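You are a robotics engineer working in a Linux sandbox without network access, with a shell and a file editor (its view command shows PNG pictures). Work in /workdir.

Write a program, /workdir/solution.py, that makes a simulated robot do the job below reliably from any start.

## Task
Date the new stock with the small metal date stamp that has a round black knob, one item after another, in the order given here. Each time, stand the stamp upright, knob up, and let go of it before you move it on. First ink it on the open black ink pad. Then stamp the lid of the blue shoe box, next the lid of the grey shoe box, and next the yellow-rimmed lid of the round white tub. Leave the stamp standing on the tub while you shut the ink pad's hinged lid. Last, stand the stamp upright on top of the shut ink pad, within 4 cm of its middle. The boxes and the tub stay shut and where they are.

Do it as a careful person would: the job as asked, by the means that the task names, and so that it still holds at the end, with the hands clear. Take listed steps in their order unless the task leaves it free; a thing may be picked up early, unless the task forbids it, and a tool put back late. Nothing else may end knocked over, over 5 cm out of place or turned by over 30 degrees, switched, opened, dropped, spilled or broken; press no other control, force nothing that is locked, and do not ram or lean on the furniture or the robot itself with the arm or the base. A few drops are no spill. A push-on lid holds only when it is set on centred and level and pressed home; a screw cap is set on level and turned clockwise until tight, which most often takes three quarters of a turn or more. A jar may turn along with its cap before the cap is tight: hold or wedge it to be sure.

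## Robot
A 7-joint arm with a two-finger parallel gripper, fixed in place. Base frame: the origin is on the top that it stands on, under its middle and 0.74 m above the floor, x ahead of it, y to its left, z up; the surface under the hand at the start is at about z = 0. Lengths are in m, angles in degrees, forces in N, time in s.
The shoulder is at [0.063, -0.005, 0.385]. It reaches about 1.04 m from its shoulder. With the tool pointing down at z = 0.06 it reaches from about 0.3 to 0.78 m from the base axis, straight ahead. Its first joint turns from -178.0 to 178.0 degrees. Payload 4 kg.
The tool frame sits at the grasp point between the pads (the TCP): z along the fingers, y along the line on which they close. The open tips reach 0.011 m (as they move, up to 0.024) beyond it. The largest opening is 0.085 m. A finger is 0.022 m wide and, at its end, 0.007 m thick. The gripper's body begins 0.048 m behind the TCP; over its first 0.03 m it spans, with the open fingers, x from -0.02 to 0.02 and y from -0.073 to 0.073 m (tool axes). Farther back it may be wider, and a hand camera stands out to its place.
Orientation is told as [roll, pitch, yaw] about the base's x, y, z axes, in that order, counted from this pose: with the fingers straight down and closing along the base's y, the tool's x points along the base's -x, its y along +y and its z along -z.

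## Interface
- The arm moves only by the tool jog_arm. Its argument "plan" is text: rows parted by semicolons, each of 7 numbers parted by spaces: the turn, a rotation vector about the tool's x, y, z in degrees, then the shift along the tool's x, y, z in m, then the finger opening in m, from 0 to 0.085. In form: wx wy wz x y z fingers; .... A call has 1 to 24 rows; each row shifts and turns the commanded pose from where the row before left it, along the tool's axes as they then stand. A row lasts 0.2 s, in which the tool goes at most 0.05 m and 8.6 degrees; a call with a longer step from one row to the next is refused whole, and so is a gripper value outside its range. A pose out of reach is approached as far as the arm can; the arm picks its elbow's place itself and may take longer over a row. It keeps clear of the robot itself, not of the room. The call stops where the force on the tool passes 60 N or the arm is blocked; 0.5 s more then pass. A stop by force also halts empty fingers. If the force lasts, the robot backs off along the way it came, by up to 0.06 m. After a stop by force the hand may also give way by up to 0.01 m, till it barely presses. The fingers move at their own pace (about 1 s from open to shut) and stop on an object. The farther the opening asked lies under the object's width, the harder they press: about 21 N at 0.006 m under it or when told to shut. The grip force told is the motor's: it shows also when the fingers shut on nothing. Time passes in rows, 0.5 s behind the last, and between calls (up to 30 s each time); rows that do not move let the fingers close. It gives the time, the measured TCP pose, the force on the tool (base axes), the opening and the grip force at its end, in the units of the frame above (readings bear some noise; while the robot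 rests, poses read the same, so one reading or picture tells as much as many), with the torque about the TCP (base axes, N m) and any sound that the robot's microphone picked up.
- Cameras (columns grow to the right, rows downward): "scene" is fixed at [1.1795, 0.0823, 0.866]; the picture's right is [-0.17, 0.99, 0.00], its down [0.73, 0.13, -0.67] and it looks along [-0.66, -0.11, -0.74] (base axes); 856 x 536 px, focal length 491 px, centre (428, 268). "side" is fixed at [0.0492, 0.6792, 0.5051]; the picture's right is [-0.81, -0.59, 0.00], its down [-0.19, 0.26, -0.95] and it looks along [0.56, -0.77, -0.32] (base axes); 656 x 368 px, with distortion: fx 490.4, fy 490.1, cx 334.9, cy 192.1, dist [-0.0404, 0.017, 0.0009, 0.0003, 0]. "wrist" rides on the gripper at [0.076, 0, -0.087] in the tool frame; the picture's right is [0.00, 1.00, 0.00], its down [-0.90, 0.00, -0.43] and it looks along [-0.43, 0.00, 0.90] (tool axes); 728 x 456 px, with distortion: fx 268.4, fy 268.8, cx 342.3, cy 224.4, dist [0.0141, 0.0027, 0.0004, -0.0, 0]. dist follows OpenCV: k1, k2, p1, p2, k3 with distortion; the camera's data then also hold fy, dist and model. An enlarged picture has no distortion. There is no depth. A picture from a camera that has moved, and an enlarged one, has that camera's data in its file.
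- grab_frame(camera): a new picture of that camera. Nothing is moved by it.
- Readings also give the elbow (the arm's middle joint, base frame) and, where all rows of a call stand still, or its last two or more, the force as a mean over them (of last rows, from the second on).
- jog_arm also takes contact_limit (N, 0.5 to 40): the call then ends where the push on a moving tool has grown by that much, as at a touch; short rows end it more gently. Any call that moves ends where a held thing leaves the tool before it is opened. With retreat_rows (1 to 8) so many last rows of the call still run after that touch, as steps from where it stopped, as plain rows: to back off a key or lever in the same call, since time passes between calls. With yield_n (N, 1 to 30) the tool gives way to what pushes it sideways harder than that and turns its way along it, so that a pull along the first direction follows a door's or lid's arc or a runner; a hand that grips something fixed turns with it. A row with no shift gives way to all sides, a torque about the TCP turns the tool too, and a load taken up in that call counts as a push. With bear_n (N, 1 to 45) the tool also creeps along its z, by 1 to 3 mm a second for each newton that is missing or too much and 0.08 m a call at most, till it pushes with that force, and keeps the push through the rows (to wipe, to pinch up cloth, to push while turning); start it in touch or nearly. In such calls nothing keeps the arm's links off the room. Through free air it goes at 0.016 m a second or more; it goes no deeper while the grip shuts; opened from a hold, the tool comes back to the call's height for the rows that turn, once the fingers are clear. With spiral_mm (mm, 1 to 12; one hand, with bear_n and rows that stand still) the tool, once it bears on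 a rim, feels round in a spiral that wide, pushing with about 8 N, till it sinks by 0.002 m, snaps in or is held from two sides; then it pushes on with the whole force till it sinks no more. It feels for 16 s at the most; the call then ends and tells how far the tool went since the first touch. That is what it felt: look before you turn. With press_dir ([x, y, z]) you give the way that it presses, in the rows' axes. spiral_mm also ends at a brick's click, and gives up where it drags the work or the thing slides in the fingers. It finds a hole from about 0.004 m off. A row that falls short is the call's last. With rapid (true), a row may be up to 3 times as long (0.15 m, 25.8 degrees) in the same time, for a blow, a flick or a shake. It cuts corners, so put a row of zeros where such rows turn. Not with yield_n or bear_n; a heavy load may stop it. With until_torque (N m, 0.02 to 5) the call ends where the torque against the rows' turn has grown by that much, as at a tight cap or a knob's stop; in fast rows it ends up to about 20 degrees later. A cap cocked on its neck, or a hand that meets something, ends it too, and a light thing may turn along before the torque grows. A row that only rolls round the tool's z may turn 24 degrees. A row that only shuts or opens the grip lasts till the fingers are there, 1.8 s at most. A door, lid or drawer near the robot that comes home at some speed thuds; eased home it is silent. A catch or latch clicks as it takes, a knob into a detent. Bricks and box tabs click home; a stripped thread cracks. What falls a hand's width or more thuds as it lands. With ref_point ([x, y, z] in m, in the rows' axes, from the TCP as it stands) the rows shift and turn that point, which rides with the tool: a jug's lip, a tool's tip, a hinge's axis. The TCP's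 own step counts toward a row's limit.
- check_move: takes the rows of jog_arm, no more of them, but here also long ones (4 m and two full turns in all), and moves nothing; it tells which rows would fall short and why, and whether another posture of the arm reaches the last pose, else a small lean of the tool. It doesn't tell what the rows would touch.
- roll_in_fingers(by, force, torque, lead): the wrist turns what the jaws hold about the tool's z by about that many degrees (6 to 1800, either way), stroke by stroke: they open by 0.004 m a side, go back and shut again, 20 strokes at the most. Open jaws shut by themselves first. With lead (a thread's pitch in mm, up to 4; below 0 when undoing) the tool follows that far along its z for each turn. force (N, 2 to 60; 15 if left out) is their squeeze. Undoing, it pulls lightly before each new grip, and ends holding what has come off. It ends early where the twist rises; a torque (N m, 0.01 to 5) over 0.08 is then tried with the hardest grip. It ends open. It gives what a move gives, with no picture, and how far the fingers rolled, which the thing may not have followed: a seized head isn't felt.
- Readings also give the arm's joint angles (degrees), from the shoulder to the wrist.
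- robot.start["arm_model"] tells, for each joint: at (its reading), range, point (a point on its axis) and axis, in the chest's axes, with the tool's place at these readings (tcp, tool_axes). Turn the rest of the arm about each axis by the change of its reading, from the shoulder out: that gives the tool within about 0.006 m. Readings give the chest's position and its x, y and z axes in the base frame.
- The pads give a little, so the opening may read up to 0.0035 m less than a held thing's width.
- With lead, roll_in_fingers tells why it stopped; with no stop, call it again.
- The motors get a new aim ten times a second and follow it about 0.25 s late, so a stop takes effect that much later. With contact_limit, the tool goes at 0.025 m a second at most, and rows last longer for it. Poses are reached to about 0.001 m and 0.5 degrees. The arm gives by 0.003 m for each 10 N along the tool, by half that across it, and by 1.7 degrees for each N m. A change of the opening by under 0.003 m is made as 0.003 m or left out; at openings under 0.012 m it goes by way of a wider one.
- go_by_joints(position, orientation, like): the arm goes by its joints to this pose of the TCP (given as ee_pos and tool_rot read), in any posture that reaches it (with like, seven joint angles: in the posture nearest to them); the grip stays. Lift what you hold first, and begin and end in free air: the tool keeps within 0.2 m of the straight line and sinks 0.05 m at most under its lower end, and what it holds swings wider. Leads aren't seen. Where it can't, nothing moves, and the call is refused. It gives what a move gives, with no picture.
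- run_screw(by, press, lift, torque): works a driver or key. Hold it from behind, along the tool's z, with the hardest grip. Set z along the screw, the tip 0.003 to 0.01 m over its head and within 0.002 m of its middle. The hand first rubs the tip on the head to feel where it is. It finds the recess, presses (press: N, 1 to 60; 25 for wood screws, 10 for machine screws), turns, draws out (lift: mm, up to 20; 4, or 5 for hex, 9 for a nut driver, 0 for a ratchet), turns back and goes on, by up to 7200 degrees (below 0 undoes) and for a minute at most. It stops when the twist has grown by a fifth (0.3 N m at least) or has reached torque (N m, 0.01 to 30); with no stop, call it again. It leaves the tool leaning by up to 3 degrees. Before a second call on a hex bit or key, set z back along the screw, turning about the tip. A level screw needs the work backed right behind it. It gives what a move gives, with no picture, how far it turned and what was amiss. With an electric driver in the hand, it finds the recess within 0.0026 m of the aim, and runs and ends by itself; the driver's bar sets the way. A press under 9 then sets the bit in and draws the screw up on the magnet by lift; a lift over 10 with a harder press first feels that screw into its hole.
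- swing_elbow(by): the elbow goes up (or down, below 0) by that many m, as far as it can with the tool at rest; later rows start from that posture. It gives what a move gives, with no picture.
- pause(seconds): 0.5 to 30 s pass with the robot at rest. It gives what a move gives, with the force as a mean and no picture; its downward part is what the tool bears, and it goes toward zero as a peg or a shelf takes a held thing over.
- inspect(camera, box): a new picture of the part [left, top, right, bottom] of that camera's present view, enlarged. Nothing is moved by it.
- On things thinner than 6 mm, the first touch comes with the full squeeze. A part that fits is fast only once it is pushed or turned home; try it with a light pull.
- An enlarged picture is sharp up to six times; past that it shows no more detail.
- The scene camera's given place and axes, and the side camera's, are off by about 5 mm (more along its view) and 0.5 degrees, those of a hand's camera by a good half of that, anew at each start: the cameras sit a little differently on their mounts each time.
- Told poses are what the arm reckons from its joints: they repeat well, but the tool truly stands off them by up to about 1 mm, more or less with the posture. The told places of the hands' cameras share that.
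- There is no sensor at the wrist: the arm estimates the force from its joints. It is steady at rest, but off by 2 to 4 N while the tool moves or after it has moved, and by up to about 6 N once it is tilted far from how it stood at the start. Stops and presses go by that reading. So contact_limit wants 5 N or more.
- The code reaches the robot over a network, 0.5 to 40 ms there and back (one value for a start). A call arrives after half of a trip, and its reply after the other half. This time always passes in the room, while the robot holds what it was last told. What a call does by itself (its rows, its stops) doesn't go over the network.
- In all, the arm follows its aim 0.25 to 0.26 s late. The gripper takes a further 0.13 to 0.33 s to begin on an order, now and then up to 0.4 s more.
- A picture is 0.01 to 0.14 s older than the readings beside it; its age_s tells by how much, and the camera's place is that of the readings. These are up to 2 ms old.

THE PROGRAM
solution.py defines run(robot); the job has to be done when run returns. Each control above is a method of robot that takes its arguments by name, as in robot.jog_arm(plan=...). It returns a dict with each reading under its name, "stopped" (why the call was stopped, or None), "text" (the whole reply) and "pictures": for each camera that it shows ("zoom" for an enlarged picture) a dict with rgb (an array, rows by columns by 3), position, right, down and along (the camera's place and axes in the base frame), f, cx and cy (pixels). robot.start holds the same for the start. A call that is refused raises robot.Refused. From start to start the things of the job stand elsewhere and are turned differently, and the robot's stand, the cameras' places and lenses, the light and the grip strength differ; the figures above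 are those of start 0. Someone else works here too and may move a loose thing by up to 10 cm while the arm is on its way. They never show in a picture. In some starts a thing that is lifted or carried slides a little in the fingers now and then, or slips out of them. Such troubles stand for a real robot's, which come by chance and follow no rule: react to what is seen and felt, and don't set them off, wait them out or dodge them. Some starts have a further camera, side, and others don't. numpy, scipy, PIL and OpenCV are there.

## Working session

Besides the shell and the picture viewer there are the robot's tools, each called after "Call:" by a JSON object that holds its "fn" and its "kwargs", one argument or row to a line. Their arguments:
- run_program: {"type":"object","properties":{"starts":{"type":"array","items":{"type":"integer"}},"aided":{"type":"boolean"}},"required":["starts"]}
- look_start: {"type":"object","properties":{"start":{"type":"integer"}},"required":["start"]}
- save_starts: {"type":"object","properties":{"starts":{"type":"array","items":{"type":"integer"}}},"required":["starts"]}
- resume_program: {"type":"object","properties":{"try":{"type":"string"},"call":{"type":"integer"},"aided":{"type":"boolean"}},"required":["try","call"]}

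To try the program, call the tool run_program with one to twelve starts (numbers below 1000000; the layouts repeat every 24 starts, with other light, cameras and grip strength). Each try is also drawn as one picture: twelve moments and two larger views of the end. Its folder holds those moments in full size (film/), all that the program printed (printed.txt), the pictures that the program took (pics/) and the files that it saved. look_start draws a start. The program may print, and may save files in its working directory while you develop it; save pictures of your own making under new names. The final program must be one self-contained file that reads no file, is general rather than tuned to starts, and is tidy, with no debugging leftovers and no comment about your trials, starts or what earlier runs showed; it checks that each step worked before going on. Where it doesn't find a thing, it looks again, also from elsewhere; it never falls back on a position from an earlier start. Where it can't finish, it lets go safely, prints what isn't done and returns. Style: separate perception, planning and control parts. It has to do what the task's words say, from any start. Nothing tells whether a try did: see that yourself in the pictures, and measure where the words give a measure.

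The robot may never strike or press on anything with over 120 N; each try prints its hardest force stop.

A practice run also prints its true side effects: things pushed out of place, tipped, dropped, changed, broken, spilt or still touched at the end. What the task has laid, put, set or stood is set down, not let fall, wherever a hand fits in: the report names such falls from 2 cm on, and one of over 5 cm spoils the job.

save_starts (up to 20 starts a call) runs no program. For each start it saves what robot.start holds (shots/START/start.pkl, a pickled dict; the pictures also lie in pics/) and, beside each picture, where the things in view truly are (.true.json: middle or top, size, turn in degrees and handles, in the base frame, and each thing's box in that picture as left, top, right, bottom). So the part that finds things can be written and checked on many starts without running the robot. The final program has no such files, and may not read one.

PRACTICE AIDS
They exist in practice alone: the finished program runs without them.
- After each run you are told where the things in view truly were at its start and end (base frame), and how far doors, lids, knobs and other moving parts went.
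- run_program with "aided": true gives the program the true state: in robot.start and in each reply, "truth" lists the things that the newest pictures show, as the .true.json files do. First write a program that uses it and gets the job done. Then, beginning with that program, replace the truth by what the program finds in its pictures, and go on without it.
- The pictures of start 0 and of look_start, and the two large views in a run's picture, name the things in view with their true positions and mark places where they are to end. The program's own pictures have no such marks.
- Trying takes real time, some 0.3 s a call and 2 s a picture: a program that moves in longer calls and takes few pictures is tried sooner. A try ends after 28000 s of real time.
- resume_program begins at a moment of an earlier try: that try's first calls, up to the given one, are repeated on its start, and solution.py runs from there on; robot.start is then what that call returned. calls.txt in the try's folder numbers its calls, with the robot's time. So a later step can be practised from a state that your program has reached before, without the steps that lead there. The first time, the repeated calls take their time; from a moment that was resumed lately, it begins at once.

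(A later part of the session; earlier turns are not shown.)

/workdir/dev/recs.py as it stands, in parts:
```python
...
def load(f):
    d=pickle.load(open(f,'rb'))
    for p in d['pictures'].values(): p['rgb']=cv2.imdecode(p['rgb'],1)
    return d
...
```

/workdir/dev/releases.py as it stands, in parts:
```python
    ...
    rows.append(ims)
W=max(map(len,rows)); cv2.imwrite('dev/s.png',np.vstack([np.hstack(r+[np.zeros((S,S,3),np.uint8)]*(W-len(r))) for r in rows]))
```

View /workdir/runs/055_start313/film.png

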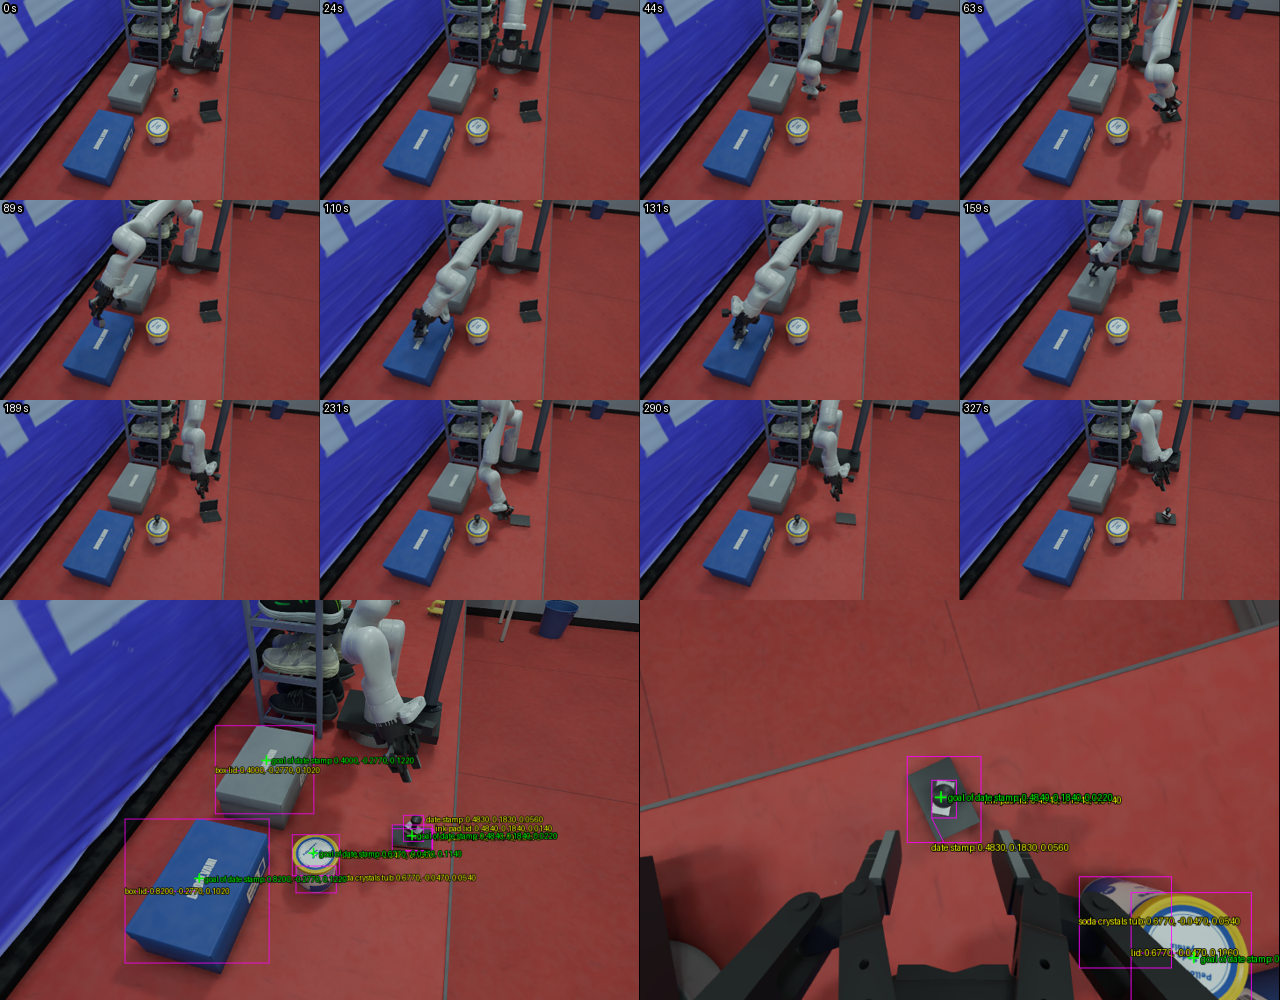

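```bash
cd /workdir && cat src/5_job.py
```

```text
# ======================================================================================
# The job
# ======================================================================================

ROUNDS_PER_STEP = 30
PAD_PUSHES = 4
PLACE_LEEWAY = 0.045
KINDS = (BlueBox, GreyBox, Tub, Pad, Stamp)


def has_moved(before, after):
    """Whether a thing is too far from where it was thought to be to go on with a plan for it."""
    marks, allowed = LOOKS[type(before)].marks, 0.02
    if isinstance(before, Stamp):
        marks, allowed = np.outer([KNOB_HEIGHT, 0.03], UP), 0.007
    return np.linalg.norm(after.point(marks) - before.point(marks), axis=1).max() > allowed


class Job:
    def __init__(self, robot):
        self.kinematics = Kinematics(robot.start)
        self.arm = Arm(robot, self.kinematics)
        self.eyes = Eyes(robot, self.arm)
        self.things = self.eyes.things
        self.planner = Planner(self.kinematics, self.things, self.eyes.room)
        self.last_stamp = self.pad_place = None
        self.bad_landings = 0

    def steps(self):
        """Each step's name, and one round of work on it that tells whether it is done."""
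        return [("find the things", self.survey),
                ("ink the stamp", self.ink_stamp),
                ("stamp the blue box", lambda: self.stand_stamp_on(BlueBox)),
                ("stamp the grey box", lambda: self.stand_stamp_on(GreyBox)),
                ("stamp the tub", lambda: self.stand_stamp_on(Tub)),
                ("shut the ink pad", self.shut_pad),
                ("keep the ink pad in its place", self.return_pad),
                ("stand the stamp on the shut pad", lambda: self.stand_stamp_on(Pad))]

    def persist(self, work):
        """Repeat a round of work, recovering from setbacks, until it tells that it is done."""
        for _ in range(ROUNDS_PER_STEP):
            try:
                if work():
                    return
                reason = "it did not work out"
            except Setback as setback:
                reason = str(setback)
                self.planner.mishaps.append(self.arm.aim)
                self.recover()
        raise Unfinished(reason)

    # ---- getting about

    def travel(self, goal):
        """Go to a pose by a clear way; False, without moving, if the arm has none."""
        arm = self.arm
        route = self.planner.route(arm.frame, arm.posture, goal, arm.opening, arm.grip)
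        if route:
            arm.travel(route)
        return bool(route)

    def travel_for(self, options, start_of=lambda pose: pose):
        """Go to the start of the first option to which there is a way, and give that option."""
        for option in options:
            if self.travel(start_of(option)):
                return option
        self.go_home()
        raise Setback("there is no way to reach it")

    def go_home(self, turn=0.0):
        """Go high over the middle of the things."""
        arm = self.arm
        places = [thing.origin for thing in self.things.values() if not isinstance(thing, Box)]
        home = self.planner.home(self.kinematics.bearing(np.mean(places or [arm.pose[:3]], axis=0))
                                 + turn)
        if not self.travel(home):
            arm.shift(max(0.3 - arm.pose[2], 0.0) * UP)
            arm.shift(home[:3] - arm.pose[:3])
            arm.take_posture(self.kinematics.postures(frame_of(home)))

    def recover(self):
        """After a setback: note a lost stamp, and take the hand clear of what it is near."""
        arm = self.arm
        if arm.grip:
            if arm.holds(arm.grip.hold):
                with suppress(Setback):
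                    arm.shift(0.04 * UP, contact_limit=BUMP_FORCE)
                    return
            self.last_stamp = arm.grip.stamp.placed_in(arm.frame)
            arm.set_fingers(arm.grip.hold.opening)
            arm.rest(1.5)
        if arm.pose[2] < 0.25:
            arm.back_off(0.06)
        arm.set_fingers(READY_OPENING)

    # ---- looking

    def survey(self):
        """Find all five things, from more places if need be, and measure the ink pad."""
        self.arm.raise_elbow()
        for turn in (0.0, 25.0, -25.0):
            self.go_home(turn)
            self.eyes.discover(self.eyes.all_views())
            self.eyes.review("wrist")
            missing = [kind.label for kind in KINDS if kind not in self.things]
            if not missing:
                self.planner.note_table()
                self.inspect_pad()
                self.pad_place = self.things[Pad].origin
                return True
        raise Unfinished("not found: " + ", ".join(missing))

    def examine(self, candidate):
        """Measure a thing from close by, from several sides if need be: (confidence, thing)."""
        best = 0.0, candidate
        distance = 0.21 + (LOOKS[type(candidate)].extent - LOOKS[Stamp].extent)
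        for pose in self.planner.viewpoints(candidate, distance, 3):
            if best[0] < SURE and self.travel(pose):
                guess = best[1] if best[0] > LIKELY else candidate
                best = ranked([best, self.eyes.measure(guess)])[0]
        return best

    def find(self, last):
        """Look for a thing where it was last, then farther off, from one place after another."""
        kind = type(last)
        if not self.arm.grip:
            self.arm.set_fingers(WIDE_OPEN)
        below = replace(last, origin=last.origin * [1.0, 1.0, 0.0])
        rounds = [(pose, near(last, 0.3)) for pose in self.planner.viewpoints(below, 0.42, 3)]
        rounds += [(pose, self.planner.among_things) for thing in self.things.values()
                   for pose in self.planner.viewpoints(thing, 0.42, 1)]
        examined = []
        for pose, allowed in rounds:
            self.travel(pose)
            views = [self.eyes.review("wrist"), *map(self.eyes.view, self.eyes.fixed_cameras)]
            candidates = [thing for _, thing in self.eyes.candidates(last, views, allowed, 6)[:4]]
            for candidate in candidates if examined else [*candidates, last]:
                if all(level_distance(middle_of(candidate), middle_of(other)) > 0.04
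                       for _, other in examined):
                    examined.append(self.examine(candidate))
                    if examined[-1][0] > SURE:
                        break
            if examined and ranked(examined)[0][0] > LIKELY:
                self.things[kind] = ranked(examined)[0][1]
                return
        raise Unfinished(f"the {kind.label} is nowhere to be seen")

    def locate(self, kind):
        """Measure a thing from where the hand is or, failing that, search for it."""
        known = self.things[kind]
        if not self.eyes.sight(kind):
            if kind is Stamp:
                self.last_stamp = self.things.pop(Stamp)
            self.find(known)

    def still_there(self, kind):
        """Measure a thing anew; True, with the hand as it was, if the plan for it still holds."""
        before, pose, opening = self.things[kind], self.arm.pose, self.arm.opening
        if self.planner.sees(pose, before):
            self.locate(kind)
        if has_moved(before, self.things[kind]):
            return False
        if not self.arm.is_at(frame_of(pose)):
            self.travel_for([pose])
        if not self.arm.grip:
            self.arm.set_fingers(opening)
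        return True

    def inspect_pad(self):
        self.travel_for(self.planner.viewpoints(self.things[Pad], 0.27, 4))
        self.locate(Pad)
        self.eyes.measure_lid()

    # ---- the stamp

    def ink_stamp(self):
        if self.things[Pad].shut:
            self.inspect_pad()
            raise Setback("the ink pad is not open")
        return self.stand_stamp_on(Pad) and not self.things[Pad].shut

    def stand_stamp_on(self, kind):
        if not self.arm.grip:
            self.take_stamp(kind)
        return bool(self.arm.grip) and self.put_stamp(kind)

    def take_stamp(self, kind):
        """Take the stamp, or push it to where that can be done."""
        arm = self.arm
        if Stamp not in self.things:
            self.find(self.last_stamp)
        self.eyes.review("scene")
        arm.set_fingers(READY_OPENING)
        planned_for = self.things[Stamp]
        try:
            move = self.travel_for(self.planner.picks(kind, arm.pose),
                                   lambda move: backed_off(move.pose, LOOK_DISTANCE))
        except Setback:
            self.last_stamp = self.things.pop(Stamp)
            raise
        if not self.still_there(Stamp):
            return
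        stamp = self.last_stamp = self.things[Stamp]
        part = (move.hold.height if move.hold else 0.03) * UP
        pose = shifted(move.pose, stamp.point(part) - planned_for.point(part))
        arm.set_fingers(move.hold.opening if move.hold else 0.0)
        arm.move([backed_off(pose, 0.04)], 0.02)
        del self.things[Stamp]
        arm.move([pose], 0.005, contact_limit=BUMP_FORCE)
        if move.hold:
            self.grasp(Grip.at(pose, move.hold, stamp))
        else:
            self.push_stamp(move)

    def grasp(self, grip):
        arm = self.arm
        arm.set_fingers(0.0)
        if not arm.holds(grip.hold):
            arm.set_fingers(grip.hold.opening)
            raise Setback("the fingers missed the stamp")
        arm.grip, self.bad_landings = grip, 0
        if not self.last_stamp.upright:
            arm.shift(self.planner.way_out(arm.frame, grip), 0.005, contact_limit=BUMP_FORCE)

    def push_stamp(self, move):
        self.planner.pushes_tried.append((self.last_stamp.body, unit(move.push)))
        self.planner.mishaps += [move.pose] * 2
        self.last_stamp = self.last_stamp.moved(self.arm.push(move.push))

    def put_stamp(self, kind):
        """Put the held stamp on the target, or at a stopover; True if it stands on the target.
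        One that keeps landing amiss has turned in the fingers, and is put down to be retaken."""
        arm = self.arm
        moves = self.planner.placings(arm.grip, kind if self.bad_landings < 2 else None, arm.pose)
        options = ((move, stop) for move in moves for stop in self.first_stops(move, kind))
        move, _ = self.travel_for(options, lambda option: option[1])
        place = move.pose
        if move.on_target:
            planned_for = self.things[kind]
            self.locate(kind)
            shift = self.things[kind].origin - planned_for.origin
            if np.linalg.norm(shift) > 0.02:
                return False
            place = shifted(place, shift)
            self.travel_for([shifted(place, HOVER_HEIGHT * UP)])
        self.set_down(place, 0.010 if move.on_target else 0.05)
        if self.planner.sees(arm.pose, self.things[Stamp]):
            self.locate(Stamp)
        self.eyes.review("wrist")
        return move.on_target and self.things[kind].bears(self.things[Stamp])

    def first_stops(self, move, kind):
        if move.on_target:
            return self.planner.lookouts(move.pose, self.arm.grip, self.things[kind])
        return [shifted(move.pose, STOPOVER_HOVER * UP)]

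    def set_down(self, place, overshoot):
        """Lower the stamp until it bears on something, and let go. It touches early where it has
        slid down in the fingers; that counts once a second touch agrees."""
        arm, grip = self.arm, self.arm.grip
        touched = arm.touch_down(arm.pose[2] - place[2] + overshoot)
        if touched and arm.pose[2] > place[2] + 0.008:
            touched = arm.shift(0.006 * UP) and arm.touch_down(0.014, 0.002)
        if not touched:
            self.bad_landings += 1
            raise Setback("the stamp did not come to rest where it should")
        self.things[Stamp] = grip.stamp.placed_in(frame_of(place))
        arm.set_fingers(grip.hold.opening)
        arm.move([backed_off(arm.pose, LOOK_DISTANCE)], 0.02)

    # ---- the ink pad

    def shut_pad(self):
        arm = self.arm
        self.eyes.review("scene")
        self.inspect_pad()
        pad = self.things[Pad]
        if pad.shut:
            return True
        arm.set_fingers(READY_OPENING)
        move = self.travel_for(self.planner.lid_ways(arm.pose), lambda move: move.path[0])
        if self.still_there(Pad):
            path = shifted(move.path[1:], self.things[Pad].origin - pad.origin)
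            if move.pull_to:
                self.pull_lid(path, move.pull_to)
            else:
                self.push_lid(path)
            arm.set_fingers(READY_OPENING)
        return False

    def pull_lid(self, path, angle):
        arm = self.arm
        arm.set_fingers(RIM_OPENING)
        arm.move(path[:2], 0.005, contact_limit=BUMP_FORCE)
        arm.set_fingers(0.0)
        arm.follow(map(frame_of, path[2:]), 0.005, contact_limit=BUMP_FORCE)
        arm.set_fingers(RIM_OPENING)
        self.things[Pad] = replace(self.things[Pad], lid_angle=angle)
        arm.back_off(0.06)

    def push_lid(self, path):
        arm = self.arm
        arm.set_fingers(0.0)
        arm.move(path, 0.005, contact_limit=BUMP_FORCE)
        arm.touch_down(0.020, 0.001)
        self.things[Pad] = replace(self.things[Pad], lid_angle=0.0)
        arm.move([shifted(arm.pose, 0.08 * UP)], 0.02)

    def return_pad(self):
        """Where the shut pad has slid far from its place, push it back by halves."""
        for _ in range(PAD_PUSHES):
            back = self.pad_place - self.things[Pad].origin
            if np.linalg.norm(back) < PLACE_LEEWAY:
                return True
            for move in self.planner.pad_pushes(back / 2):
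                if self.travel(backed_off(move.pose, LOOK_DISTANCE)):
                    self.push_pad(move)
                    break
            self.inspect_pad()
        print("Not done: keep the ink pad in its place.")
        return True

    def push_pad(self, move):
        arm = self.arm
        arm.set_fingers(0.0)
        arm.move([move.pose], 0.005, contact_limit=BUMP_FORCE)
        self.things[Pad] = self.things[Pad].moved(arm.push(move.push))
        arm.set_fingers(READY_OPENING)

    # ---- the end

    def empty_hand(self):
        if self.arm.grip:
            self.put_stamp(None)
        return not self.arm.grip

    def withdraw(self):
        """Put down what is still held, and take the hand clear."""
        arm = self.arm
        with suppress(Unfinished, Setback):
            self.persist(self.empty_hand)
        if arm.grip:
            with suppress(Setback):
                arm.touch_down(arm.pose[2])
            arm.set_fingers(arm.grip.hold.opening)
            arm.back_off(LOOK_DISTANCE)
        arm.shift(0.08 * UP)


def run(robot):
    job = Job(robot)
    steps = job.steps()
    try:
        while steps:
            job.persist(steps[0][1])
            steps.pop(0)
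    except Exception as reason:
        print(f"Not done: {', '.join(name for name, _ in steps)} ({reason}).")
    with suppress(Setback, robot.Refused):
        job.withdraw()
```

```bash
cd /workdir && ls runs/055_start313/pics | grep png | sed -n 1,200p | tr '\n' ' '; grep -n "^def \|^class \|    def " src/3_planning.py
```

```text
000_scene.png 000_side.png 000_wrist.png 007_wrist.png 008_scene.png 009_side.png 010_wrist.png 015_zoom.png 016_zoom.png 017_scene.png 022_zoom.png 031_zoom.png 039_zoom.png 040_wrist.png 041_scene.png 043_zoom.png 055_wrist.png 056_wrist.png 057_wrist.png 064_wrist.png 065_scene.png 066_side.png 068_wrist.png 078_zoom.png 079_wrist.png 080_scene.png 085_zoom.png 096_wrist.png 104_zoom.png 105_wrist.png 106_scene.png 108_zoom.png 117_zoom.png 126_zoom.png 127_wrist.png 129_scene.png 135_zoom.png 136_zoom.png 138_zoom.png 148_scene.png 150_zoom.png 151_zoom.png 163_zoom.png 164_zoom.png 177_zoom.png 178_zoom.png 191_zoom.png 192_zoom.png 193_scene.png 196_zoom.png 206_zoom.png 214_zoom.png 215_wrist.png 33:def hand_skin(opening):
39:def clearance(hands, points, solids):
51:def crowding(gap, least, ample):
56:def cheapest(costs, poses, count=8):
67:def best_poses(costs, poses, count=8):
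72:def banked(poses):
77:def flipped(postures):
82:def steps_between(first, last, stride):
88:class Kinematics:
91:    def __init__(self, start):
100:    def bearing(self, points):
103:    def swing(self, poses):
107:    def postures(self, hands):
125:    def forward(self, postures):
135:    def level_steps(self, first, last):
144:    def strain(self, postures):
156:class Hold:
164:    def on_knob(self):
173:def ways_to_hold(stamp):
183:class Move:
193:class LidMove:
201:class Grip:
210:    def at(pose, hold, stamp):
215:    def standing_lean(self):
224:class Route:
231:class Planner:
234:    def __init__(self, kinematics, things, room):
241:    def bolder(self, slack):
247:    def note_table(self):
252:    def among_things(self, points):
255:    def besides(self, kind):
258:    def solids(self, left_out=None):
264:    def arm_room(self, postures):
272:    def arm_cost(self, postures):
275:    def cost(self, poses, opening, solids, least=0.005):
286:    def station_cost(self, poses, opening, least=0.005, solids=None):
297:    def sees(self, poses, thing):
303:    def around(self, point, leans, headings=None):
311:    def home(self, bearing):
316:    def viewpoints(self, thing, distance, count):
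329:    def lookouts(self, place, grip, target):
348:    def spots_on(self, target):
355:    def free_spots(self, point):
364:    def standings(self, grip, spots):
373:    def righting_cost(self, knobs, directions):
380:    def layings(self, grip, point):
399:    def placings(self, grip, kind, hand):
401:        def in_order(cost, poses, on_target=False):
412:    def pick_poses(self, hold, leans, headings, hand):
426:    def picks_to_stand(self, spots, hand):
445:    def picks_to_lay(self, hand):
457:    def push_points(self, way):
469:    def push_starts(self, kind, way, push_points):
484:    def pushes(self):
503:    def worth_of_shifts(self, shifts):
529:    def taking_cost(self, shifts):
539:    def way_out(self, hand, grip):
552:    def picks(self, kind, hand):
567:    def lid_ways(self, hand):
577:    def lid_sweeps(self, hand, offset, radius, run_up):
614:    def lid_lifts(self, goal):
631:    def pad_pushes(self, shift):
641:    def route(self, hand, posture, goal, opening, grip):
```

```bash
cd /workdir && sed -n 560,720p src/3_planning.py; python3 - <<'E'
import cv2,numpy as np
d='runs/055_start313/pics/'
fs=['135_zoom','136_zoom','138_zoom','150_zoom','151_zoom','163_zoom','177_zoom','191_zoom']
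ims=[]
for f in fs:
    im=cv2.imread(d+f+'.png'); s=320/max(im.shape[:2]); im=cv2.resize(im,None,fx=s,fy=s,interpolation=cv2.INTER_AREA)
    t=np.zeros((240,320,3),np.uint8); t[:min(240,im.shape[0]),:im.shape[1]]=im[:240]; cv2.putText(t,f,(3,14),0,.5,(0,255,255)); ims.append(t)
cv2.imwrite('dev/s.png',np.vstack([np.hstack(ims[:4]),np.hstack(ims[4:])]))
E
```

```text
                yield from planner.picks_to_stand(self.free_spots(stamp.knob), hand)
                if not stamp.upright:
                    yield from planner.picks_to_lay(hand)
            yield from planners[0].pushes()

    # ---- the ink pad, and ways between poses

    def lid_ways(self, hand):
        """Ways to shut the lid or, where there is no room behind it, to raise it first."""
        angle = self.things[Pad].lid_angle
        for planner in map(self.bolder, SLACKS):
            if angle <= LID_FAR_BACK:
                for touch in LID_TOUCHES:
                    yield from planner.lid_sweeps(hand, *touch)
            if angle > 95.0:
                yield from planner.lid_lifts(min(angle - 20.0, LID_RAISED))

    def lid_sweeps(self, hand, offset, radius, run_up):
        """Ways to push the lid down with the shut fingertips, the best first."""
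        pad = self.things[Pad]
        angles = np.linspace(pad.lid_angle, LID_NEARLY_SHUT, int(pad.lid_angle / 7.0) + 2)
        pads = [replace(pad, lid_angle=angle) for angle in angles]
        touches = np.array([pad.lid().point([offset, -radius, LID_THICKNESS]) for pad in pads])
        normals = np.array([pad.lid().axes[:, 2] for pad in pads])
        stances = banked(self.around(pad.origin, np.arange(-40.0, 71.0, 10.0)))
        axes = hand_axes(stances)
        tips = corners((-0.010, -0.007, 0.020), (0.010, 0.007, finger_reach(0.0)))
        tips = tips @ axes.transpose(0, 2, 1)
        middle = tips.mean(axis=1, keepdims=True)
        depth = ((middle - tips) @ normals.T).max(axis=1)
        paths = np.repeat(stances[:, None], len(angles), axis=1)
        paths[..., :3] = touches + depth[..., None] * normals - middle
        behind = shifted(paths[:, 0], run_up * np.r_[normals[0, :2], max(normals[0, 2], 0.0)])
        above = shifted(behind, 0.08 * UP)

        cost = self.cost(behind, 0.0, self.solids(), 0.005)
        for poses, opening in ((above, READY_OPENING), ((above + behind) / 2, 0.0)):
            usable = np.isfinite(cost)
            cost[usable] = np.maximum(cost[usable],
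                                      self.cost(poses[usable], opening, self.solids(), 0.008))
        skin = np.vstack(hand_skin(0.0))
        for step in range(len(angles) - 1, -1, -3):
            usable = np.isfinite(cost)
            poses = paths[usable, step]
            gap = clearance(frame_of(poses), skin[skin[:, 2] < -0.012], pads[step].solids())
            cost[usable] = np.maximum(cost[usable], crowding(gap, 0.0, 0.015)
                                      + self.cost(poses, 0.0, self.solids(Pad), 0.008))
        across = np.sin(np.radians(stances[:, 3] - direction_of(pad.axes[:, 0])))
        hooked = (axes[..., 2] @ pad.axes[:, 1]).clip(0.0)
        cost += (np.abs(stances[:, 4:]) @ [1 / 30.0, 1 / 15.0] + 0.3 * across ** 2 + 2.0 * hooked
                 + np.abs(stances[:, 3:] - hand[3:]).sum(axis=1) / 300.0)
        return [LidMove(np.vstack([above[index], behind[index], paths[index]]))
                for index in cheapest(cost, stances, 4)]

    def lid_lifts(self, goal):
        """Ways to pinch a side rim of the lid from the front, and to pull the lid up by it."""
        pad = self.things[Pad]
        angles = np.linspace(pad.lid_angle, goal, 10)
        lids = [replace(pad, lid_angle=angle).lid() for angle in angles]
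        moves = []
        for side, flip, slant in itertools.product((-1, 1), (0, 180), range(-30, 41, 10)):
            grip = [side * (PAD_HALF[0] - 0.001), -0.05, 0.005 - 0.00018 * abs(slant)]
            rims = np.array([lid.point(grip) for lid in lids])
            heading = self.around(rims[0], [0.0], direction_of(pad.axes[:, 1]) + flip)[0, 0, 3]
            leans = np.cos(np.radians(flip)) * (180.0 - angles - slant)
            arc = backed_off(hand_poses(rims, heading, leans), finger_reach(0.0))
            path = np.vstack([backed_off(arc[0], 0.09), backed_off(arc[0], 0.02), arc])
            cost = self.cost(path, RIM_OPENING, self.solids(Pad), 0.004).max()
            moves.append((-cost - (slant / 12.0) ** 2, LidMove(path, goal)))
        return [move for gain, move in ranked(moves) if np.isfinite(gain)]

    def pad_pushes(self, shift):
        """Ways to push the shut pad by the middle of a side, each a part of the shift."""
        pad = self.things[Pad]
        sides = [(shift @ way, way, half) for axis, half in zip(pad.axes.T, PAD_HALF)
                 for way in (axis, -axis)]
        for length, way, half in ranked(sides)[:2]:
            start = pad.origin - (half + 0.02) * way + 0.005 * UP
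            for _, pose, lead in self.push_starts(Pad, way, [(0.0, start, 0.006)]):
                yield Move(pose, push=(length + lead) * way)

    def route(self, hand, posture, goal, opening, grip):
        """A low and easy way from the hand's frame and posture to a pose; None if none is clear."""
        kinematics, solids = self.kinematics, self.solids()
        points = np.vstack([*hand_skin(grip.hold.width), grip.stamp.point(STAMP_SKIN)] if grip
                           else hand_skin(opening))
        ends = Thing(np.array([hand.origin, goal[:3]]), np.array([hand.axes, hand_axes(goal)]))
        least_gap = min(clearance(ends, points, solids).min() - 0.002, CARRY_GAP)
        least_room = min(self.arm_room(kinematics.postures(ends)).min() - 0.01, 0.045)
        best = np.inf, None
        for height in np.arange(ends.origin[:, 2].min(), 0.45, 0.015):
            rises = np.maximum(height - ends.origin[:, 2], 0.0)
            tops = ends.moved(rises[:, None] * UP)
            if 15.0 * rises.sum() > best[0] or clearance(tops, points, solids).min() < least_gap:
                break
            first, over = kinematics.postures(tops)
            first = min(first, flipped(first), key=lambda one: np.abs(one - posture).sum())
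            first[6] = posture[6] + wrapped(first[6] - posture[6])
            for last in (over, flipped(over)):
                steps = kinematics.level_steps(first, last)
                path = np.vstack(np.linspace(steps[:-1], steps[1:], 15))
                room = self.arm_room(path).min()
                gap = clearance(kinematics.forward(path)[2], points, solids).min()
                effort = np.abs((last - first) * [1, 1, 1, 1, 2, 1, 0.3]).max() / 100.0
                cost = (15.0 * rises.sum() + effort + kinematics.strain(last[None])[0]
                        + crowding(gap, CARRY_GAP - 0.003, 0.06) + crowding(room, least_room, 0.13))
                if cost < best[0] and (first[3] > 5.0 or not rises[0]):
                    best = cost, Route(rises[0], steps[1:], goal)
        return best[1]
```

View /workdir/dev/s.png

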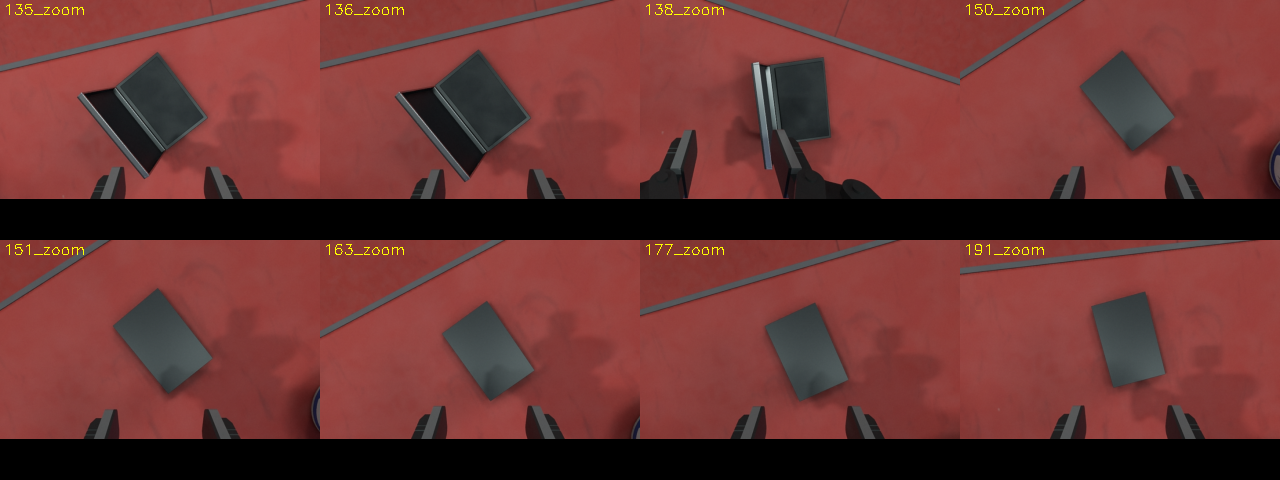

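```bash
cd /workdir && cat runs/055_start313/pics/150_zoom.json | head -c 700; echo; python3 - <<'E'
import cv2,numpy as np,json
d='runs/055_start313/pics/'
def top(f,z=0.012):
    j=json.load(open(d+f+'.json')); im=cv2.imread(d+f+'.png')
    P=np.array(j['position']);R=np.array([j['right'],j['down'],j['along']])
    xs=np.linspace(0.35,0.65,300); ys=np.linspace(0.0,0.33,330)
    X,Y=np.meshgrid(xs,ys,indexing='ij'); W=np.stack([X,Y,np.full_like(X,z)],-1)-P
    C=W@R.T; u=j['f']*C[...,0]/C[...,2]+j['cx']; v=j['f']*C[...,1]/C[...,2]+j['cy']
    t=cv2.remap(im,u.astype('f'),v.astype('f'),cv2.INTER_LINEAR)
    for k in range(0,330,50): cv2.line(t,(k,0),(k,299),(255,255,0),1) if 0 else None
    for a in range(0,300,50):
        for b in range(0,330,50): cv2.circle(t,(b,a),1,(255,255,0),-1)
    cv2.putText(t,f,(3,14),0,.5,(0,255,255)); return t
fs=['015_zoom','135_zoom','138_zoom','148_scene','150_zoom','163_zoom','177_zoom','191_zoom']
ims=[top(f) for f in fs]
cv2.imwrite('dev/s.png',np.vstack([np.hstack(ims[:4]),np.hstack(ims[4:])]))
E
```

```text
{"position": [0.4896, 0.1362, 0.2819], "right": [0.8609, -0.5087, -0.003], "down": [-0.506, -0.8571, 0.0966], "along": [-0.0517, -0.0817, -0.9953], "f": 465.7, "cx": 363.6, "cy": 312.3, "age_s": 0.03}
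```

View /workdir/dev/s.png

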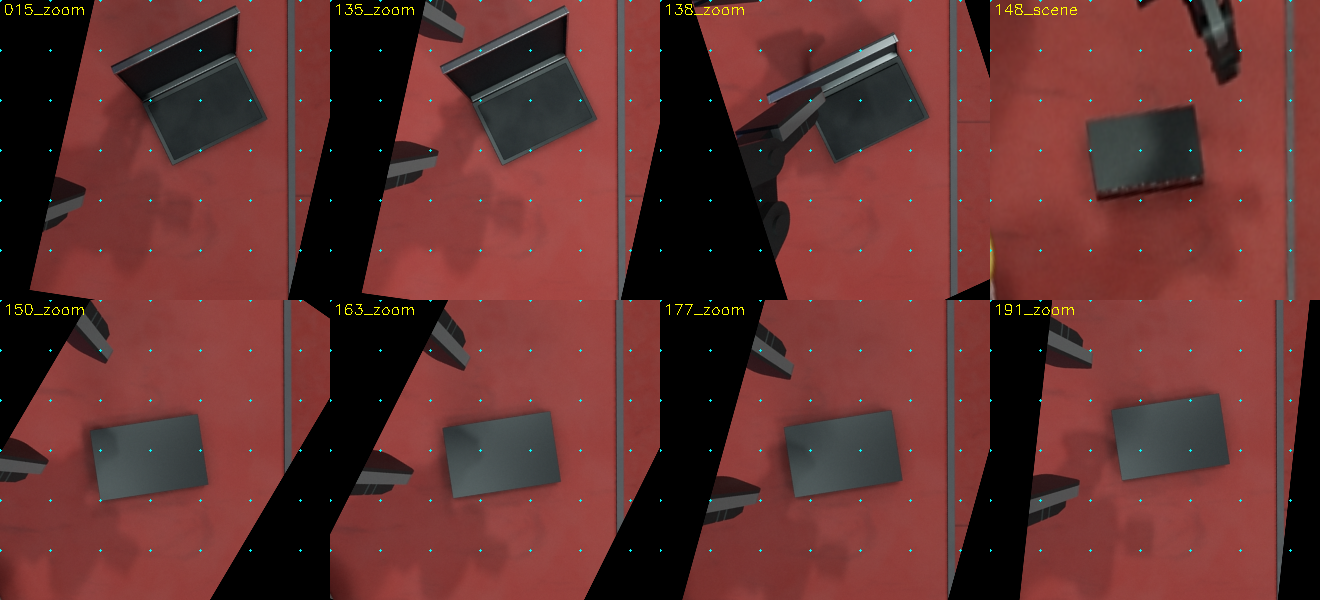

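```bash
cd /workdir && cp solution.py /tmp/solution_final_c9.py && cat > solution.py <<'E'
def run(robot):
    s = robot.start
    print({k: s.get(k) for k in ("ee_pos", "tool_rot", "contact_force", "opening", "stopped")})
    r = robot.grab_frame(camera="scene")
    for t in r.get("truth", []):
        if "pad" in str(t.get("name", "")):
            print(t)
    robot.grab_frame(camera="wrist")
E
grep -n "def push\b" -A22 src/4_control.py; grep -n "def move\b" -B1 -A40 src/4_control.py; sed -n 457,483p src/3_planning.py
```

```text
141:    def push(self, shift):
142-        """Push lightly along a shift, then draw clear; gives the shift that was made."""
143-        start = self.frame.origin
144-        self.shift(shift, 0.005, contact_limit=TOUCH_FORCE)
145-        made = self.frame.origin - start
146-        self.shift(-0.01 * unit(shift))
147-        self.back_off(LOOK_DISTANCE)
148-        return made
149-
150-    def set_fingers(self, opening):
151-        """Open or shut the fingers, and so give up any grip."""
152-        self.grip = None
153-        if opening != self.opening:
154-            self.opening = opening
155-            self.order(self.robot.jog_arm, plan=f"0 0 0 0 0 0 {opening}")
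156-
157-    def rest(self, seconds):
158-        self.order(self.robot.pause, seconds=seconds)
159-
160-
93-
94:    def move(self, poses, stride=0.03, **options):
95-        self.aim = poses[-1]
96-        if not self.follow(map(frame_of, poses), stride, **options):
97-            raise Setback("the hand was stopped on its way")
98-
99-    def shift(self, shift, stride=0.03, **options):
100-        """Shift the hand without turning it; False where it was stopped or fell short."""
101-        return self.follow([self.frame.moved(shift)], stride, **options)
102-
103-    def back_off(self, distance):
104-        return self.shift(-distance * self.frame.axes[:, 2], 0.02)
105-
106-    def raise_elbow(self):
107-        """Bring an elbow that stands out to a side up over the base, the hand at rest."""
108-        with suppress(Refusal):
109-            self.order(self.robot.swing_elbow, by=0.25)
110-
111-    def take_posture(self, posture, halvings=3):
112-        """Go by the joints, which keeps the elbow on top; a refused step is taken in halves."""
113-        hand = self.kinematics.forward(posture)[2]
114-        turn = Rotation.from_matrix(hand.axes @ np.diag([-1.0, 1.0, -1.0]))
115-        try:
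116-            self.order(self.robot.go_by_joints, position=hand.origin.tolist(),
117-                       orientation=turn.as_euler("xyz", degrees=True).tolist(),
118-                       like=posture.tolist())
119-        except Refusal:
120-            if not halvings:
121-                raise
122-            self.take_posture((self.posture + posture) / 2, halvings - 1)
123-            self.take_posture(posture, halvings - 1)
124-        if self.reading["stopped"]:
125-            raise Setback("the arm was stopped on its way")
126-
127-    def travel(self, route):
128-        self.aim = route.goal
129-        if route.rise > 0.002 and not self.shift(route.rise * UP):
130-            raise Setback("the hand was stopped as it rose")
131-        for posture in route.postures:
132-            self.take_posture(posture)
133-        if not self.is_at(frame_of(route.goal)):
134-            self.move([route.goal])
    def push_points(self, way):
        """(cost, point, lead) triples: where a push may begin, and how far before the stamp."""
        stamp, steps = self.things[Stamp], np.arange(0.0, 0.1, 0.002)
        floor = stamp.point(STAMP_SKIN)[:, 2].min()
        for part, cost in PUSHED_PARTS[:1 if stamp.upright else None]:
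            line = stamp.point(part * UP) - steps[:, None] * way
            gap = np.min([solid.distance(line) for solid in stamp.solids()], axis=0)
            start = np.argmax(gap > 0.018)
            lead = steps[start] - steps[gap < 0.009].max()
            for height, extra in ((0.007, 0.0), (0.016, 1.0)):
                yield cost + extra, np.r_[line[start, :2], floor + height], lead

    def push_starts(self, kind, way, push_points):
        """The best (cost, pose, lead) triples that bring the shut fingertips behind a thing."""
        extras, points, leads = map(np.array, zip(*push_points))
        headings = direction_of(way) + np.arange(0.0, 360.0, 15.0)
        poses = banked(np.array([self.around(point, PUSH_LEANS, headings) for point in points]))
        extras, leads = np.repeat([extras, leads], len(poses) // len(points), axis=1)
        lowest = np.abs(hand_axes(poses)[:, 2, :2]) @ [0.011, 0.007]
        poses = shifted(backed_off(poses, finger_reach(0.0)), np.outer(lowest, UP))
        cost = extras + self.station_cost(poses, 0.0, TIGHT_GAP,
                                          self.solids(kind) + self.things[kind].solids())
        usable, onward = np.isfinite(cost), cost.copy()
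        onward[usable] += self.cost(shifted(poses, np.outer(leads + 0.02, way))[usable], 0.0,
                                    self.solids(kind), TIGHT_GAP)
        return [(cost[index], poses[index], leads[index]) for index in cheapest(onward, poses)]
```

Call:
{"fn": "resume_program", "kwargs": {
  "try": "055_start313",
  "call": 116,
  "aided": true
}}

```text
start 313: the program ran to its end; ended at 199 s after 2 calls; force stops 0; side effects: none; picture: runs/056_start313/film.png
truly, at the start (base frame, m): date stamp middle [0.367, -0.021, 0.041], turned 172.0 degrees; ink pad middle [0.459, 0.209, 0.007], turned 116.0 degrees; box lid middle [0.82, -0.277, 0.102], turned -180.0 degrees; box lid middle [0.4, -0.277, 0.102], turned -180.0 degrees; lid middle [0.677, -0.047, 0.106], turned 155.0 degrees; ink pad lid middle [0.41, 0.185, 0.04], turned to 110.1 degrees (shut 0.0, open 180.0); soda crystals tub middle [0.677, -0.047, 0.054], turned 155.0 degrees
truly, at the end (base frame, m): date stamp middle [0.676, -0.049, 0.151], turned -16.0 degrees; ink pad middle [0.459, 0.209, 0.007], turned 116.0 degrees; box lid middle [0.82, -0.277, 0.102], turned -180.0 degrees; box lid middle [0.4, -0.277, 0.102], turned 180.0 degrees; lid middle [0.677, -0.047, 0.106], turned 155.0 degrees; ink pad lid middle [0.41, 0.185, 0.04], turned to 110.1 degrees (shut 0.0, open 180.0); soda crystals tub middle [0.677, -0.047, 0.054], turned 155.0 degrees; shoe box middle [0.4, -0.277, 0.058], turned 180.0 degrees
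truly, parts that move: ink pad lid turns from 0 (shut) to 180 (open) degrees: 110.1 at the start, 110.1 to 110.1 on the way, 110.1 at the end
{'ee_pos': [0.3836, 0.1646, 0.0748], 'tool_rot': [0.0, 19.9, -72.2], 'contact_force': [0.5, 0.0, -0.6], 'opening': 0.0, 'stopped': None}
{'name': 'ink pad', 'centre': [0.459, 0.209, 0.007], 'size': [0.11, 0.072, 0.013], 'yaw': 116.0, 'tilt': 0, 'foot_top_z': [0.0, 0.013]}
{'name': 'ink pad lid', 'centre': [0.41, 0.185, 0.04], 'moves': 'turns', 'axis': [0.44, -0.9, 0.0], 'pivot': [0.426, 0.193, 0.008], 'now': 110.1, 'shut_open': [0.0, 180.0]}
```

Call:
{"fn": "resume_program", "kwargs": {
  "try": "055_start313",
  "call": 117,
  "aided": true
}}

```text
start 313: the program ran to its end; ended at 203 s after 2 calls; force stops 0; side effects: ink pad was pushed out of place; picture: runs/057_start313/film.png
truly, at the start (base frame, m): date stamp middle [0.367, -0.021, 0.041], turned 172.0 degrees; ink pad middle [0.459, 0.209, 0.007], turned 116.0 degrees; box lid middle [0.82, -0.277, 0.102], turned -180.0 degrees; box lid middle [0.4, -0.277, 0.102], turned -180.0 degrees; lid middle [0.677, -0.047, 0.106], turned 155.0 degrees; ink pad lid middle [0.41, 0.185, 0.04], turned to 110.1 degrees (shut 0.0, open 180.0); soda crystals tub middle [0.677, -0.047, 0.054], turned 155.0 degrees
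truly, at the end (base frame, m): date stamp middle [0.676, -0.049, 0.151], turned -16.0 degrees; ink pad middle [0.506, 0.155, 0.007], turned 98.0 degrees; box lid middle [0.82, -0.277, 0.102], turned -180.0 degrees; box lid middle [0.4, -0.277, 0.102], turned 180.0 degrees; lid middle [0.677, -0.047, 0.106], turned 155.0 degrees; ink pad lid middle [0.463, 0.149, 0.044], turned to 92.9 degrees (shut 0.0, open 180.0); soda crystals tub middle [0.677, -0.047, 0.054], turned 155.0 degrees
truly, parts that move: ink pad lid turns from 0 (shut) to 180 (open) degrees: 110.1 at the start, 92.9 to 110.1 on the way, 92.9 at the end
{'ee_pos': [0.4392, 0.1911, 0.085], 'tool_rot': [0.0, 20.4, -72.7], 'contact_force': [0.1, 0.1, -0.1], 'opening': 0.0, 'stopped': None}
{'name': 'ink pad', 'centre': [0.506, 0.155, 0.007], 'size': [0.11, 0.072, 0.013], 'yaw': 98.0, 'tilt': 0, 'foot_top_z': [0.0, 0.013]}
{'name': 'ink pad lid', 'centre': [0.463, 0.149, 0.044], 'moves': 'turns', 'axis': [0.14, -0.99, 0.0], 'pivot': [0.47, 0.15, 0.008], 'now': 92.9, 'shut_open': [0.0, 180.0]}
```

Call:
{"fn": "resume_program", "kwargs": {
  "try": "055_start313",
  "call": 118,
  "aided": true
}}

```text
start 313: the program ran to its end; ended at 208 s after 2 calls; force stops 0; side effects: ink pad was pushed out of place; picture: runs/058_start313/film.png
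truly, at the start (base frame, m): date stamp middle [0.367, -0.021, 0.041], turned 172.0 degrees; ink pad middle [0.459, 0.209, 0.007], turned 116.0 degrees; box lid middle [0.82, -0.277, 0.102], turned -180.0 degrees; box lid middle [0.4, -0.277, 0.102], turned -180.0 degrees; lid middle [0.677, -0.047, 0.106], turned 155.0 degrees; ink pad lid middle [0.41, 0.185, 0.04], turned to 110.1 degrees (shut 0.0, open 180.0); soda crystals tub middle [0.677, -0.047, 0.054], turned 155.0 degrees
truly, at the end (base frame, m): date stamp middle [0.676, -0.049, 0.151], turned -16.0 degrees; ink pad middle [0.507, 0.155, 0.007], turned 98.0 degrees; box lid middle [0.82, -0.277, 0.102], turned -180.0 degrees; box lid middle [0.4, -0.277, 0.102], turned 180.0 degrees; lid middle [0.677, -0.047, 0.106], turned 155.0 degrees; ink pad lid middle [0.497, 0.154, 0.033], turned to 33.7 degrees (shut 0.0, open 180.0); soda crystals tub middle [0.677, -0.047, 0.054], turned 155.0 degrees
truly, parts that move: ink pad lid turns from 0 (shut) to 180 (open) degrees: 110.1 at the start, 33.7 to 110.1 on the way, 33.7 at the end
{'ee_pos': [0.4756, 0.21, 0.049], 'tool_rot': [0.0, 19.9, -72.2], 'contact_force': [0.7, 0.7, 0.3], 'opening': 0.0, 'stopped': None}
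{'name': 'ink pad', 'centre': [0.507, 0.155, 0.007], 'size': [0.11, 0.072, 0.013], 'yaw': 98.0, 'tilt': 0, 'foot_top_z': [0.0, 0.013]}
{'name': 'ink pad lid', 'centre': [0.497, 0.154, 0.033], 'moves': 'turns', 'axis': [0.14, -0.99, 0.0], 'pivot': [0.47, 0.15, 0.008], 'now': 33.7, 'shut_open': [0.0, 180.0]}
```

Call:
{"fn": "resume_program", "kwargs": {
  "try": "055_start313",
  "call": 119,
  "aided": true
}}

```text
start 313: the program ran to its end; ended at 212 s after 2 calls; force stops 0; side effects: ink pad was pushed out of place; ink pad lid is still touched; picture: runs/059_start313/film.png
truly, at the start (base frame, m): date stamp middle [0.367, -0.021, 0.041], turned 172.0 degrees; ink pad middle [0.459, 0.209, 0.007], turned 116.0 degrees; box lid middle [0.82, -0.277, 0.102], turned -180.0 degrees; box lid middle [0.4, -0.277, 0.102], turned -180.0 degrees; lid middle [0.677, -0.047, 0.106], turned 155.0 degrees; ink pad lid middle [0.41, 0.185, 0.04], turned to 110.1 degrees (shut 0.0, open 180.0); soda crystals tub middle [0.677, -0.047, 0.054], turned 155.0 degrees
truly, at the end (base frame, m): date stamp middle [0.676, -0.049, 0.151], turned -16.0 degrees; ink pad middle [0.506, 0.153, 0.007], turned 98.0 degrees; box lid middle [0.82, -0.277, 0.102], turned -180.0 degrees; box lid middle [0.4, -0.277, 0.102], turned 180.0 degrees; lid middle [0.677, -0.047, 0.106], turned 155.0 degrees; ink pad lid middle [0.506, 0.153, 0.014], turned to -0.0 degrees (shut 0.0, open 180.0); soda crystals tub middle [0.677, -0.047, 0.054], turned 155.0 degrees
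truly, parts that move: ink pad lid turns from 0 (shut) to 180 (open) degrees: 110.1 at the start, -0 to 110.1 on the way, -0 at the end
{'ee_pos': [0.4758, 0.2112, 0.0308], 'tool_rot': [0.0, 19.9, -72.2], 'contact_force': [2.3, 1.0, 1.0], 'opening': 0.0, 'stopped': None}
{'name': 'ink pad', 'centre': [0.506, 0.153, 0.007], 'size': [0.11, 0.072, 0.013], 'yaw': 98.0, 'tilt': 0, 'foot_top_z': [0.0, 0.013]}
{'name': 'ink pad lid', 'centre': [0.506, 0.153, 0.014], 'moves': 'turns', 'axis': [0.15, -0.99, 0.0], 'pivot': [0.47, 0.148, 0.008], 'now': -0.0, 'shut_open': [0.0, 180.0]}
```

```bash
cd /workdir && grep -n "LID_TOUCHES\s*=" -A2 src/*.py; grep -n "def follow" -A32 src/4_control.py; cat > solution.py <<'E'
import numpy as np
from scipy.spatial.transform import Rotation
def run(robot):
    s = robot.start
    R = Rotation.from_euler("xyz", s["tool_rot"], degrees=True).as_matrix() @ np.diag([-1., 1., -1.])
    d = np.array([0.4392, 0.1911, 0.085]) - np.array(s["ee_pos"])
    step = R.T @ d / 12
    for k in range(12):
        r = robot.jog_arm(plan="0 0 0 %f %f %f 0" % tuple(step), contact_limit=15)
        g = robot.grab_frame(camera="wrist")
        T = {t["name"]: t for t in g.get("truth", [])}
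        p, l = T.get("ink pad", {}), T.get("ink pad lid", {})
        print(k, r["clock"], r["ee_pos"], r["contact_force"], p.get("centre"), p.get("yaw"), p.get("tilt"), l.get("now"))
E
```

```text
src/3_planning.py:28:LID_TOUCHES = ((0.0, 0.055, 0.025), (0.0, 0.063, 0.010), (0.038, 0.063, 0.010),
src/3_planning.py-29-               (-0.038, 0.063, 0.010))
src/3_planning.py-30-
82:    def follow(self, way, stride, **options):
83-        """Go straight through the frames; False where the hand was stopped or fell short."""
84-        frames = frames_along([self.frame, *way], stride)
85-        for leg in np.array_split(frames, -(-len(frames) // MAX_ROWS)):
86-            self.jog(leg, **options)
87-            pressed = np.linalg.norm(self.reading["contact_force"]) > BUMP_FORCE
88-            if not (self.reading["stopped"] or self.is_at(leg[-1]) or pressed):
89-                self.jog(frames_along([self.frame, leg[-1]], stride)[:MAX_ROWS], **options)
90-            if self.reading["stopped"] or not self.is_at(leg[-1]):
91-                return False
92-        return True
93-
94-    def move(self, poses, stride=0.03, **options):
95-        self.aim = poses[-1]
96-        if not self.follow(map(frame_of, poses), stride, **options):
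97-            raise Setback("the hand was stopped on its way")
98-
99-    def shift(self, shift, stride=0.03, **options):
100-        """Shift the hand without turning it; False where it was stopped or fell short."""
101-        return self.follow([self.frame.moved(shift)], stride, **options)
102-
103-    def back_off(self, distance):
104-        return self.shift(-distance * self.frame.axes[:, 2], 0.02)
105-
106-    def raise_elbow(self):
107-        """Bring an elbow that stands out to a side up over the base, the hand at rest."""
108-        with suppress(Refusal):
109-            self.order(self.robot.swing_elbow, by=0.25)
110-
111-    def take_posture(self, posture, halvings=3):
112-        """Go by the joints, which keeps the elbow on top; a refused step is taken in halves."""
113-        hand = self.kinematics.forward(posture)[2]
114-        turn = Rotation.from_matrix(hand.axes @ np.diag([-1.0, 1.0, -1.0]))
```

Call:
{"fn": "resume_program", "kwargs": {
  "try": "055_start313",
  "call": 116,
  "aided": true
}}

```text
start 313: the program ran to its end; ended at 209 s after 24 calls; force stops 0; side effects: none; picture: runs/060_start313/film.png
truly, at the start (base frame, m): date stamp middle [0.367, -0.021, 0.041], turned 172.0 degrees; ink pad middle [0.459, 0.209, 0.007], turned 116.0 degrees; box lid middle [0.82, -0.277, 0.102], turned -180.0 degrees; box lid middle [0.4, -0.277, 0.102], turned -180.0 degrees; lid middle [0.677, -0.047, 0.106], turned 155.0 degrees; ink pad lid middle [0.41, 0.185, 0.04], turned to 110.1 degrees (shut 0.0, open 180.0); soda crystals tub middle [0.677, -0.047, 0.054], turned 155.0 degrees
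truly, at the end (base frame, m): date stamp middle [0.676, -0.049, 0.151], turned -16.0 degrees; ink pad middle [0.459, 0.209, 0.007], turned 116.0 degrees; box lid middle [0.82, -0.277, 0.102], turned -180.0 degrees; box lid middle [0.4, -0.277, 0.102], turned 180.0 degrees; lid middle [0.677, -0.047, 0.106], turned 155.0 degrees; ink pad lid middle [0.436, 0.198, 0.043], turned to 63.9 degrees (shut 0.0, open 180.0); soda crystals tub middle [0.677, -0.047, 0.054], turned 155.0 degrees
truly, parts that move: ink pad lid turns from 0 (shut) to 180 (open) degrees: 110.1 at the start, 63.9 to 110.1 on the way, 63.9 at the end
0 199.7 [0.3872, 0.1664, 0.0758] [0.4, 0.7, -0.6] [0.459, 0.209, 0.007] 116.0 0 110.1
1 200.5 [0.3922, 0.1692, 0.0762] [0.5, 0.6, 0.6] [0.459, 0.209, 0.007] 116.0 0 105.8
2 201.3 [0.3973, 0.1702, 0.0768] [0.7, 0.2, 0.2] [0.459, 0.209, 0.007] 116.0 0 101.5
3 202.1 [0.4015, 0.1731, 0.0782] [0.8, -0.4, 0.7] [0.459, 0.209, 0.007] 116.0 0 97.6
4 202.8 [0.4063, 0.1752, 0.0795] [0.6, -0.1, -0.7] [0.459, 0.209, 0.007] 116.0 0 93.3
5 203.6 [0.411, 0.1772, 0.08] [0.2, 0.5, -0.5] [0.459, 0.209, 0.007] 116.0 0 88.9
6 204.4 [0.4148, 0.1792, 0.0808] [1.0, 0.9, 0.0] [0.459, 0.209, 0.007] 116.0 0 84.4
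7 205.9 [0.4204, 0.1812, 0.0818] [1.1, 0.9, -0.5] [0.459, 0.209, 0.007] 116.0 0 79.4
8 206.7 [0.4252, 0.1831, 0.0831] [1.9, 0.7, -0.9] [0.459, 0.209, 0.007] 116.0 0 75.6
9 207.5 [0.4292, 0.1851, 0.0843] [1.6, -1.0, -1.0] [0.459, 0.209, 0.007] 116.0 0 72.0
10 208.3 [0.434, 0.1878, 0.084] [-0.3, -0.4, 0.3] [0.459, 0.209, 0.007] 116.0 0 67.6
11 209.2 [0.4389, 0.1889, 0.0853] [-0.2, -0.5, -0.6] [0.459, 0.209, 0.007] 116.0 0 63.9
```

```bash
cd /workdir && cat > solution.py <<'E'
import numpy as np
from scipy.spatial.transform import Rotation
def run(robot):
    s = robot.start
    R = Rotation.from_euler("xyz", s["tool_rot"], degrees=True).as_matrix() @ np.diag([-1., 1., -1.])
    d = np.array([0.4392, 0.1911, 0.085]) - np.array(s["ee_pos"])
    step = R.T @ d / 18
    r = robot.jog_arm(plan=";".join(["0 0 0 %f %f %f 0" % tuple(step)] * 18), contact_limit=15)
    g = robot.grab_frame(camera="wrist")
    T = {t["name"]: t for t in g.get("truth", [])}
    p, l = T.get("ink pad", {}), T.get("ink pad lid", {})
    print(r["clock"], r["ee_pos"], r["contact_force"], p.get("centre"), p.get("yaw"), p.get("tilt"), l.get("now"), r["text"][:300])
E
```

```text
(no output)
```

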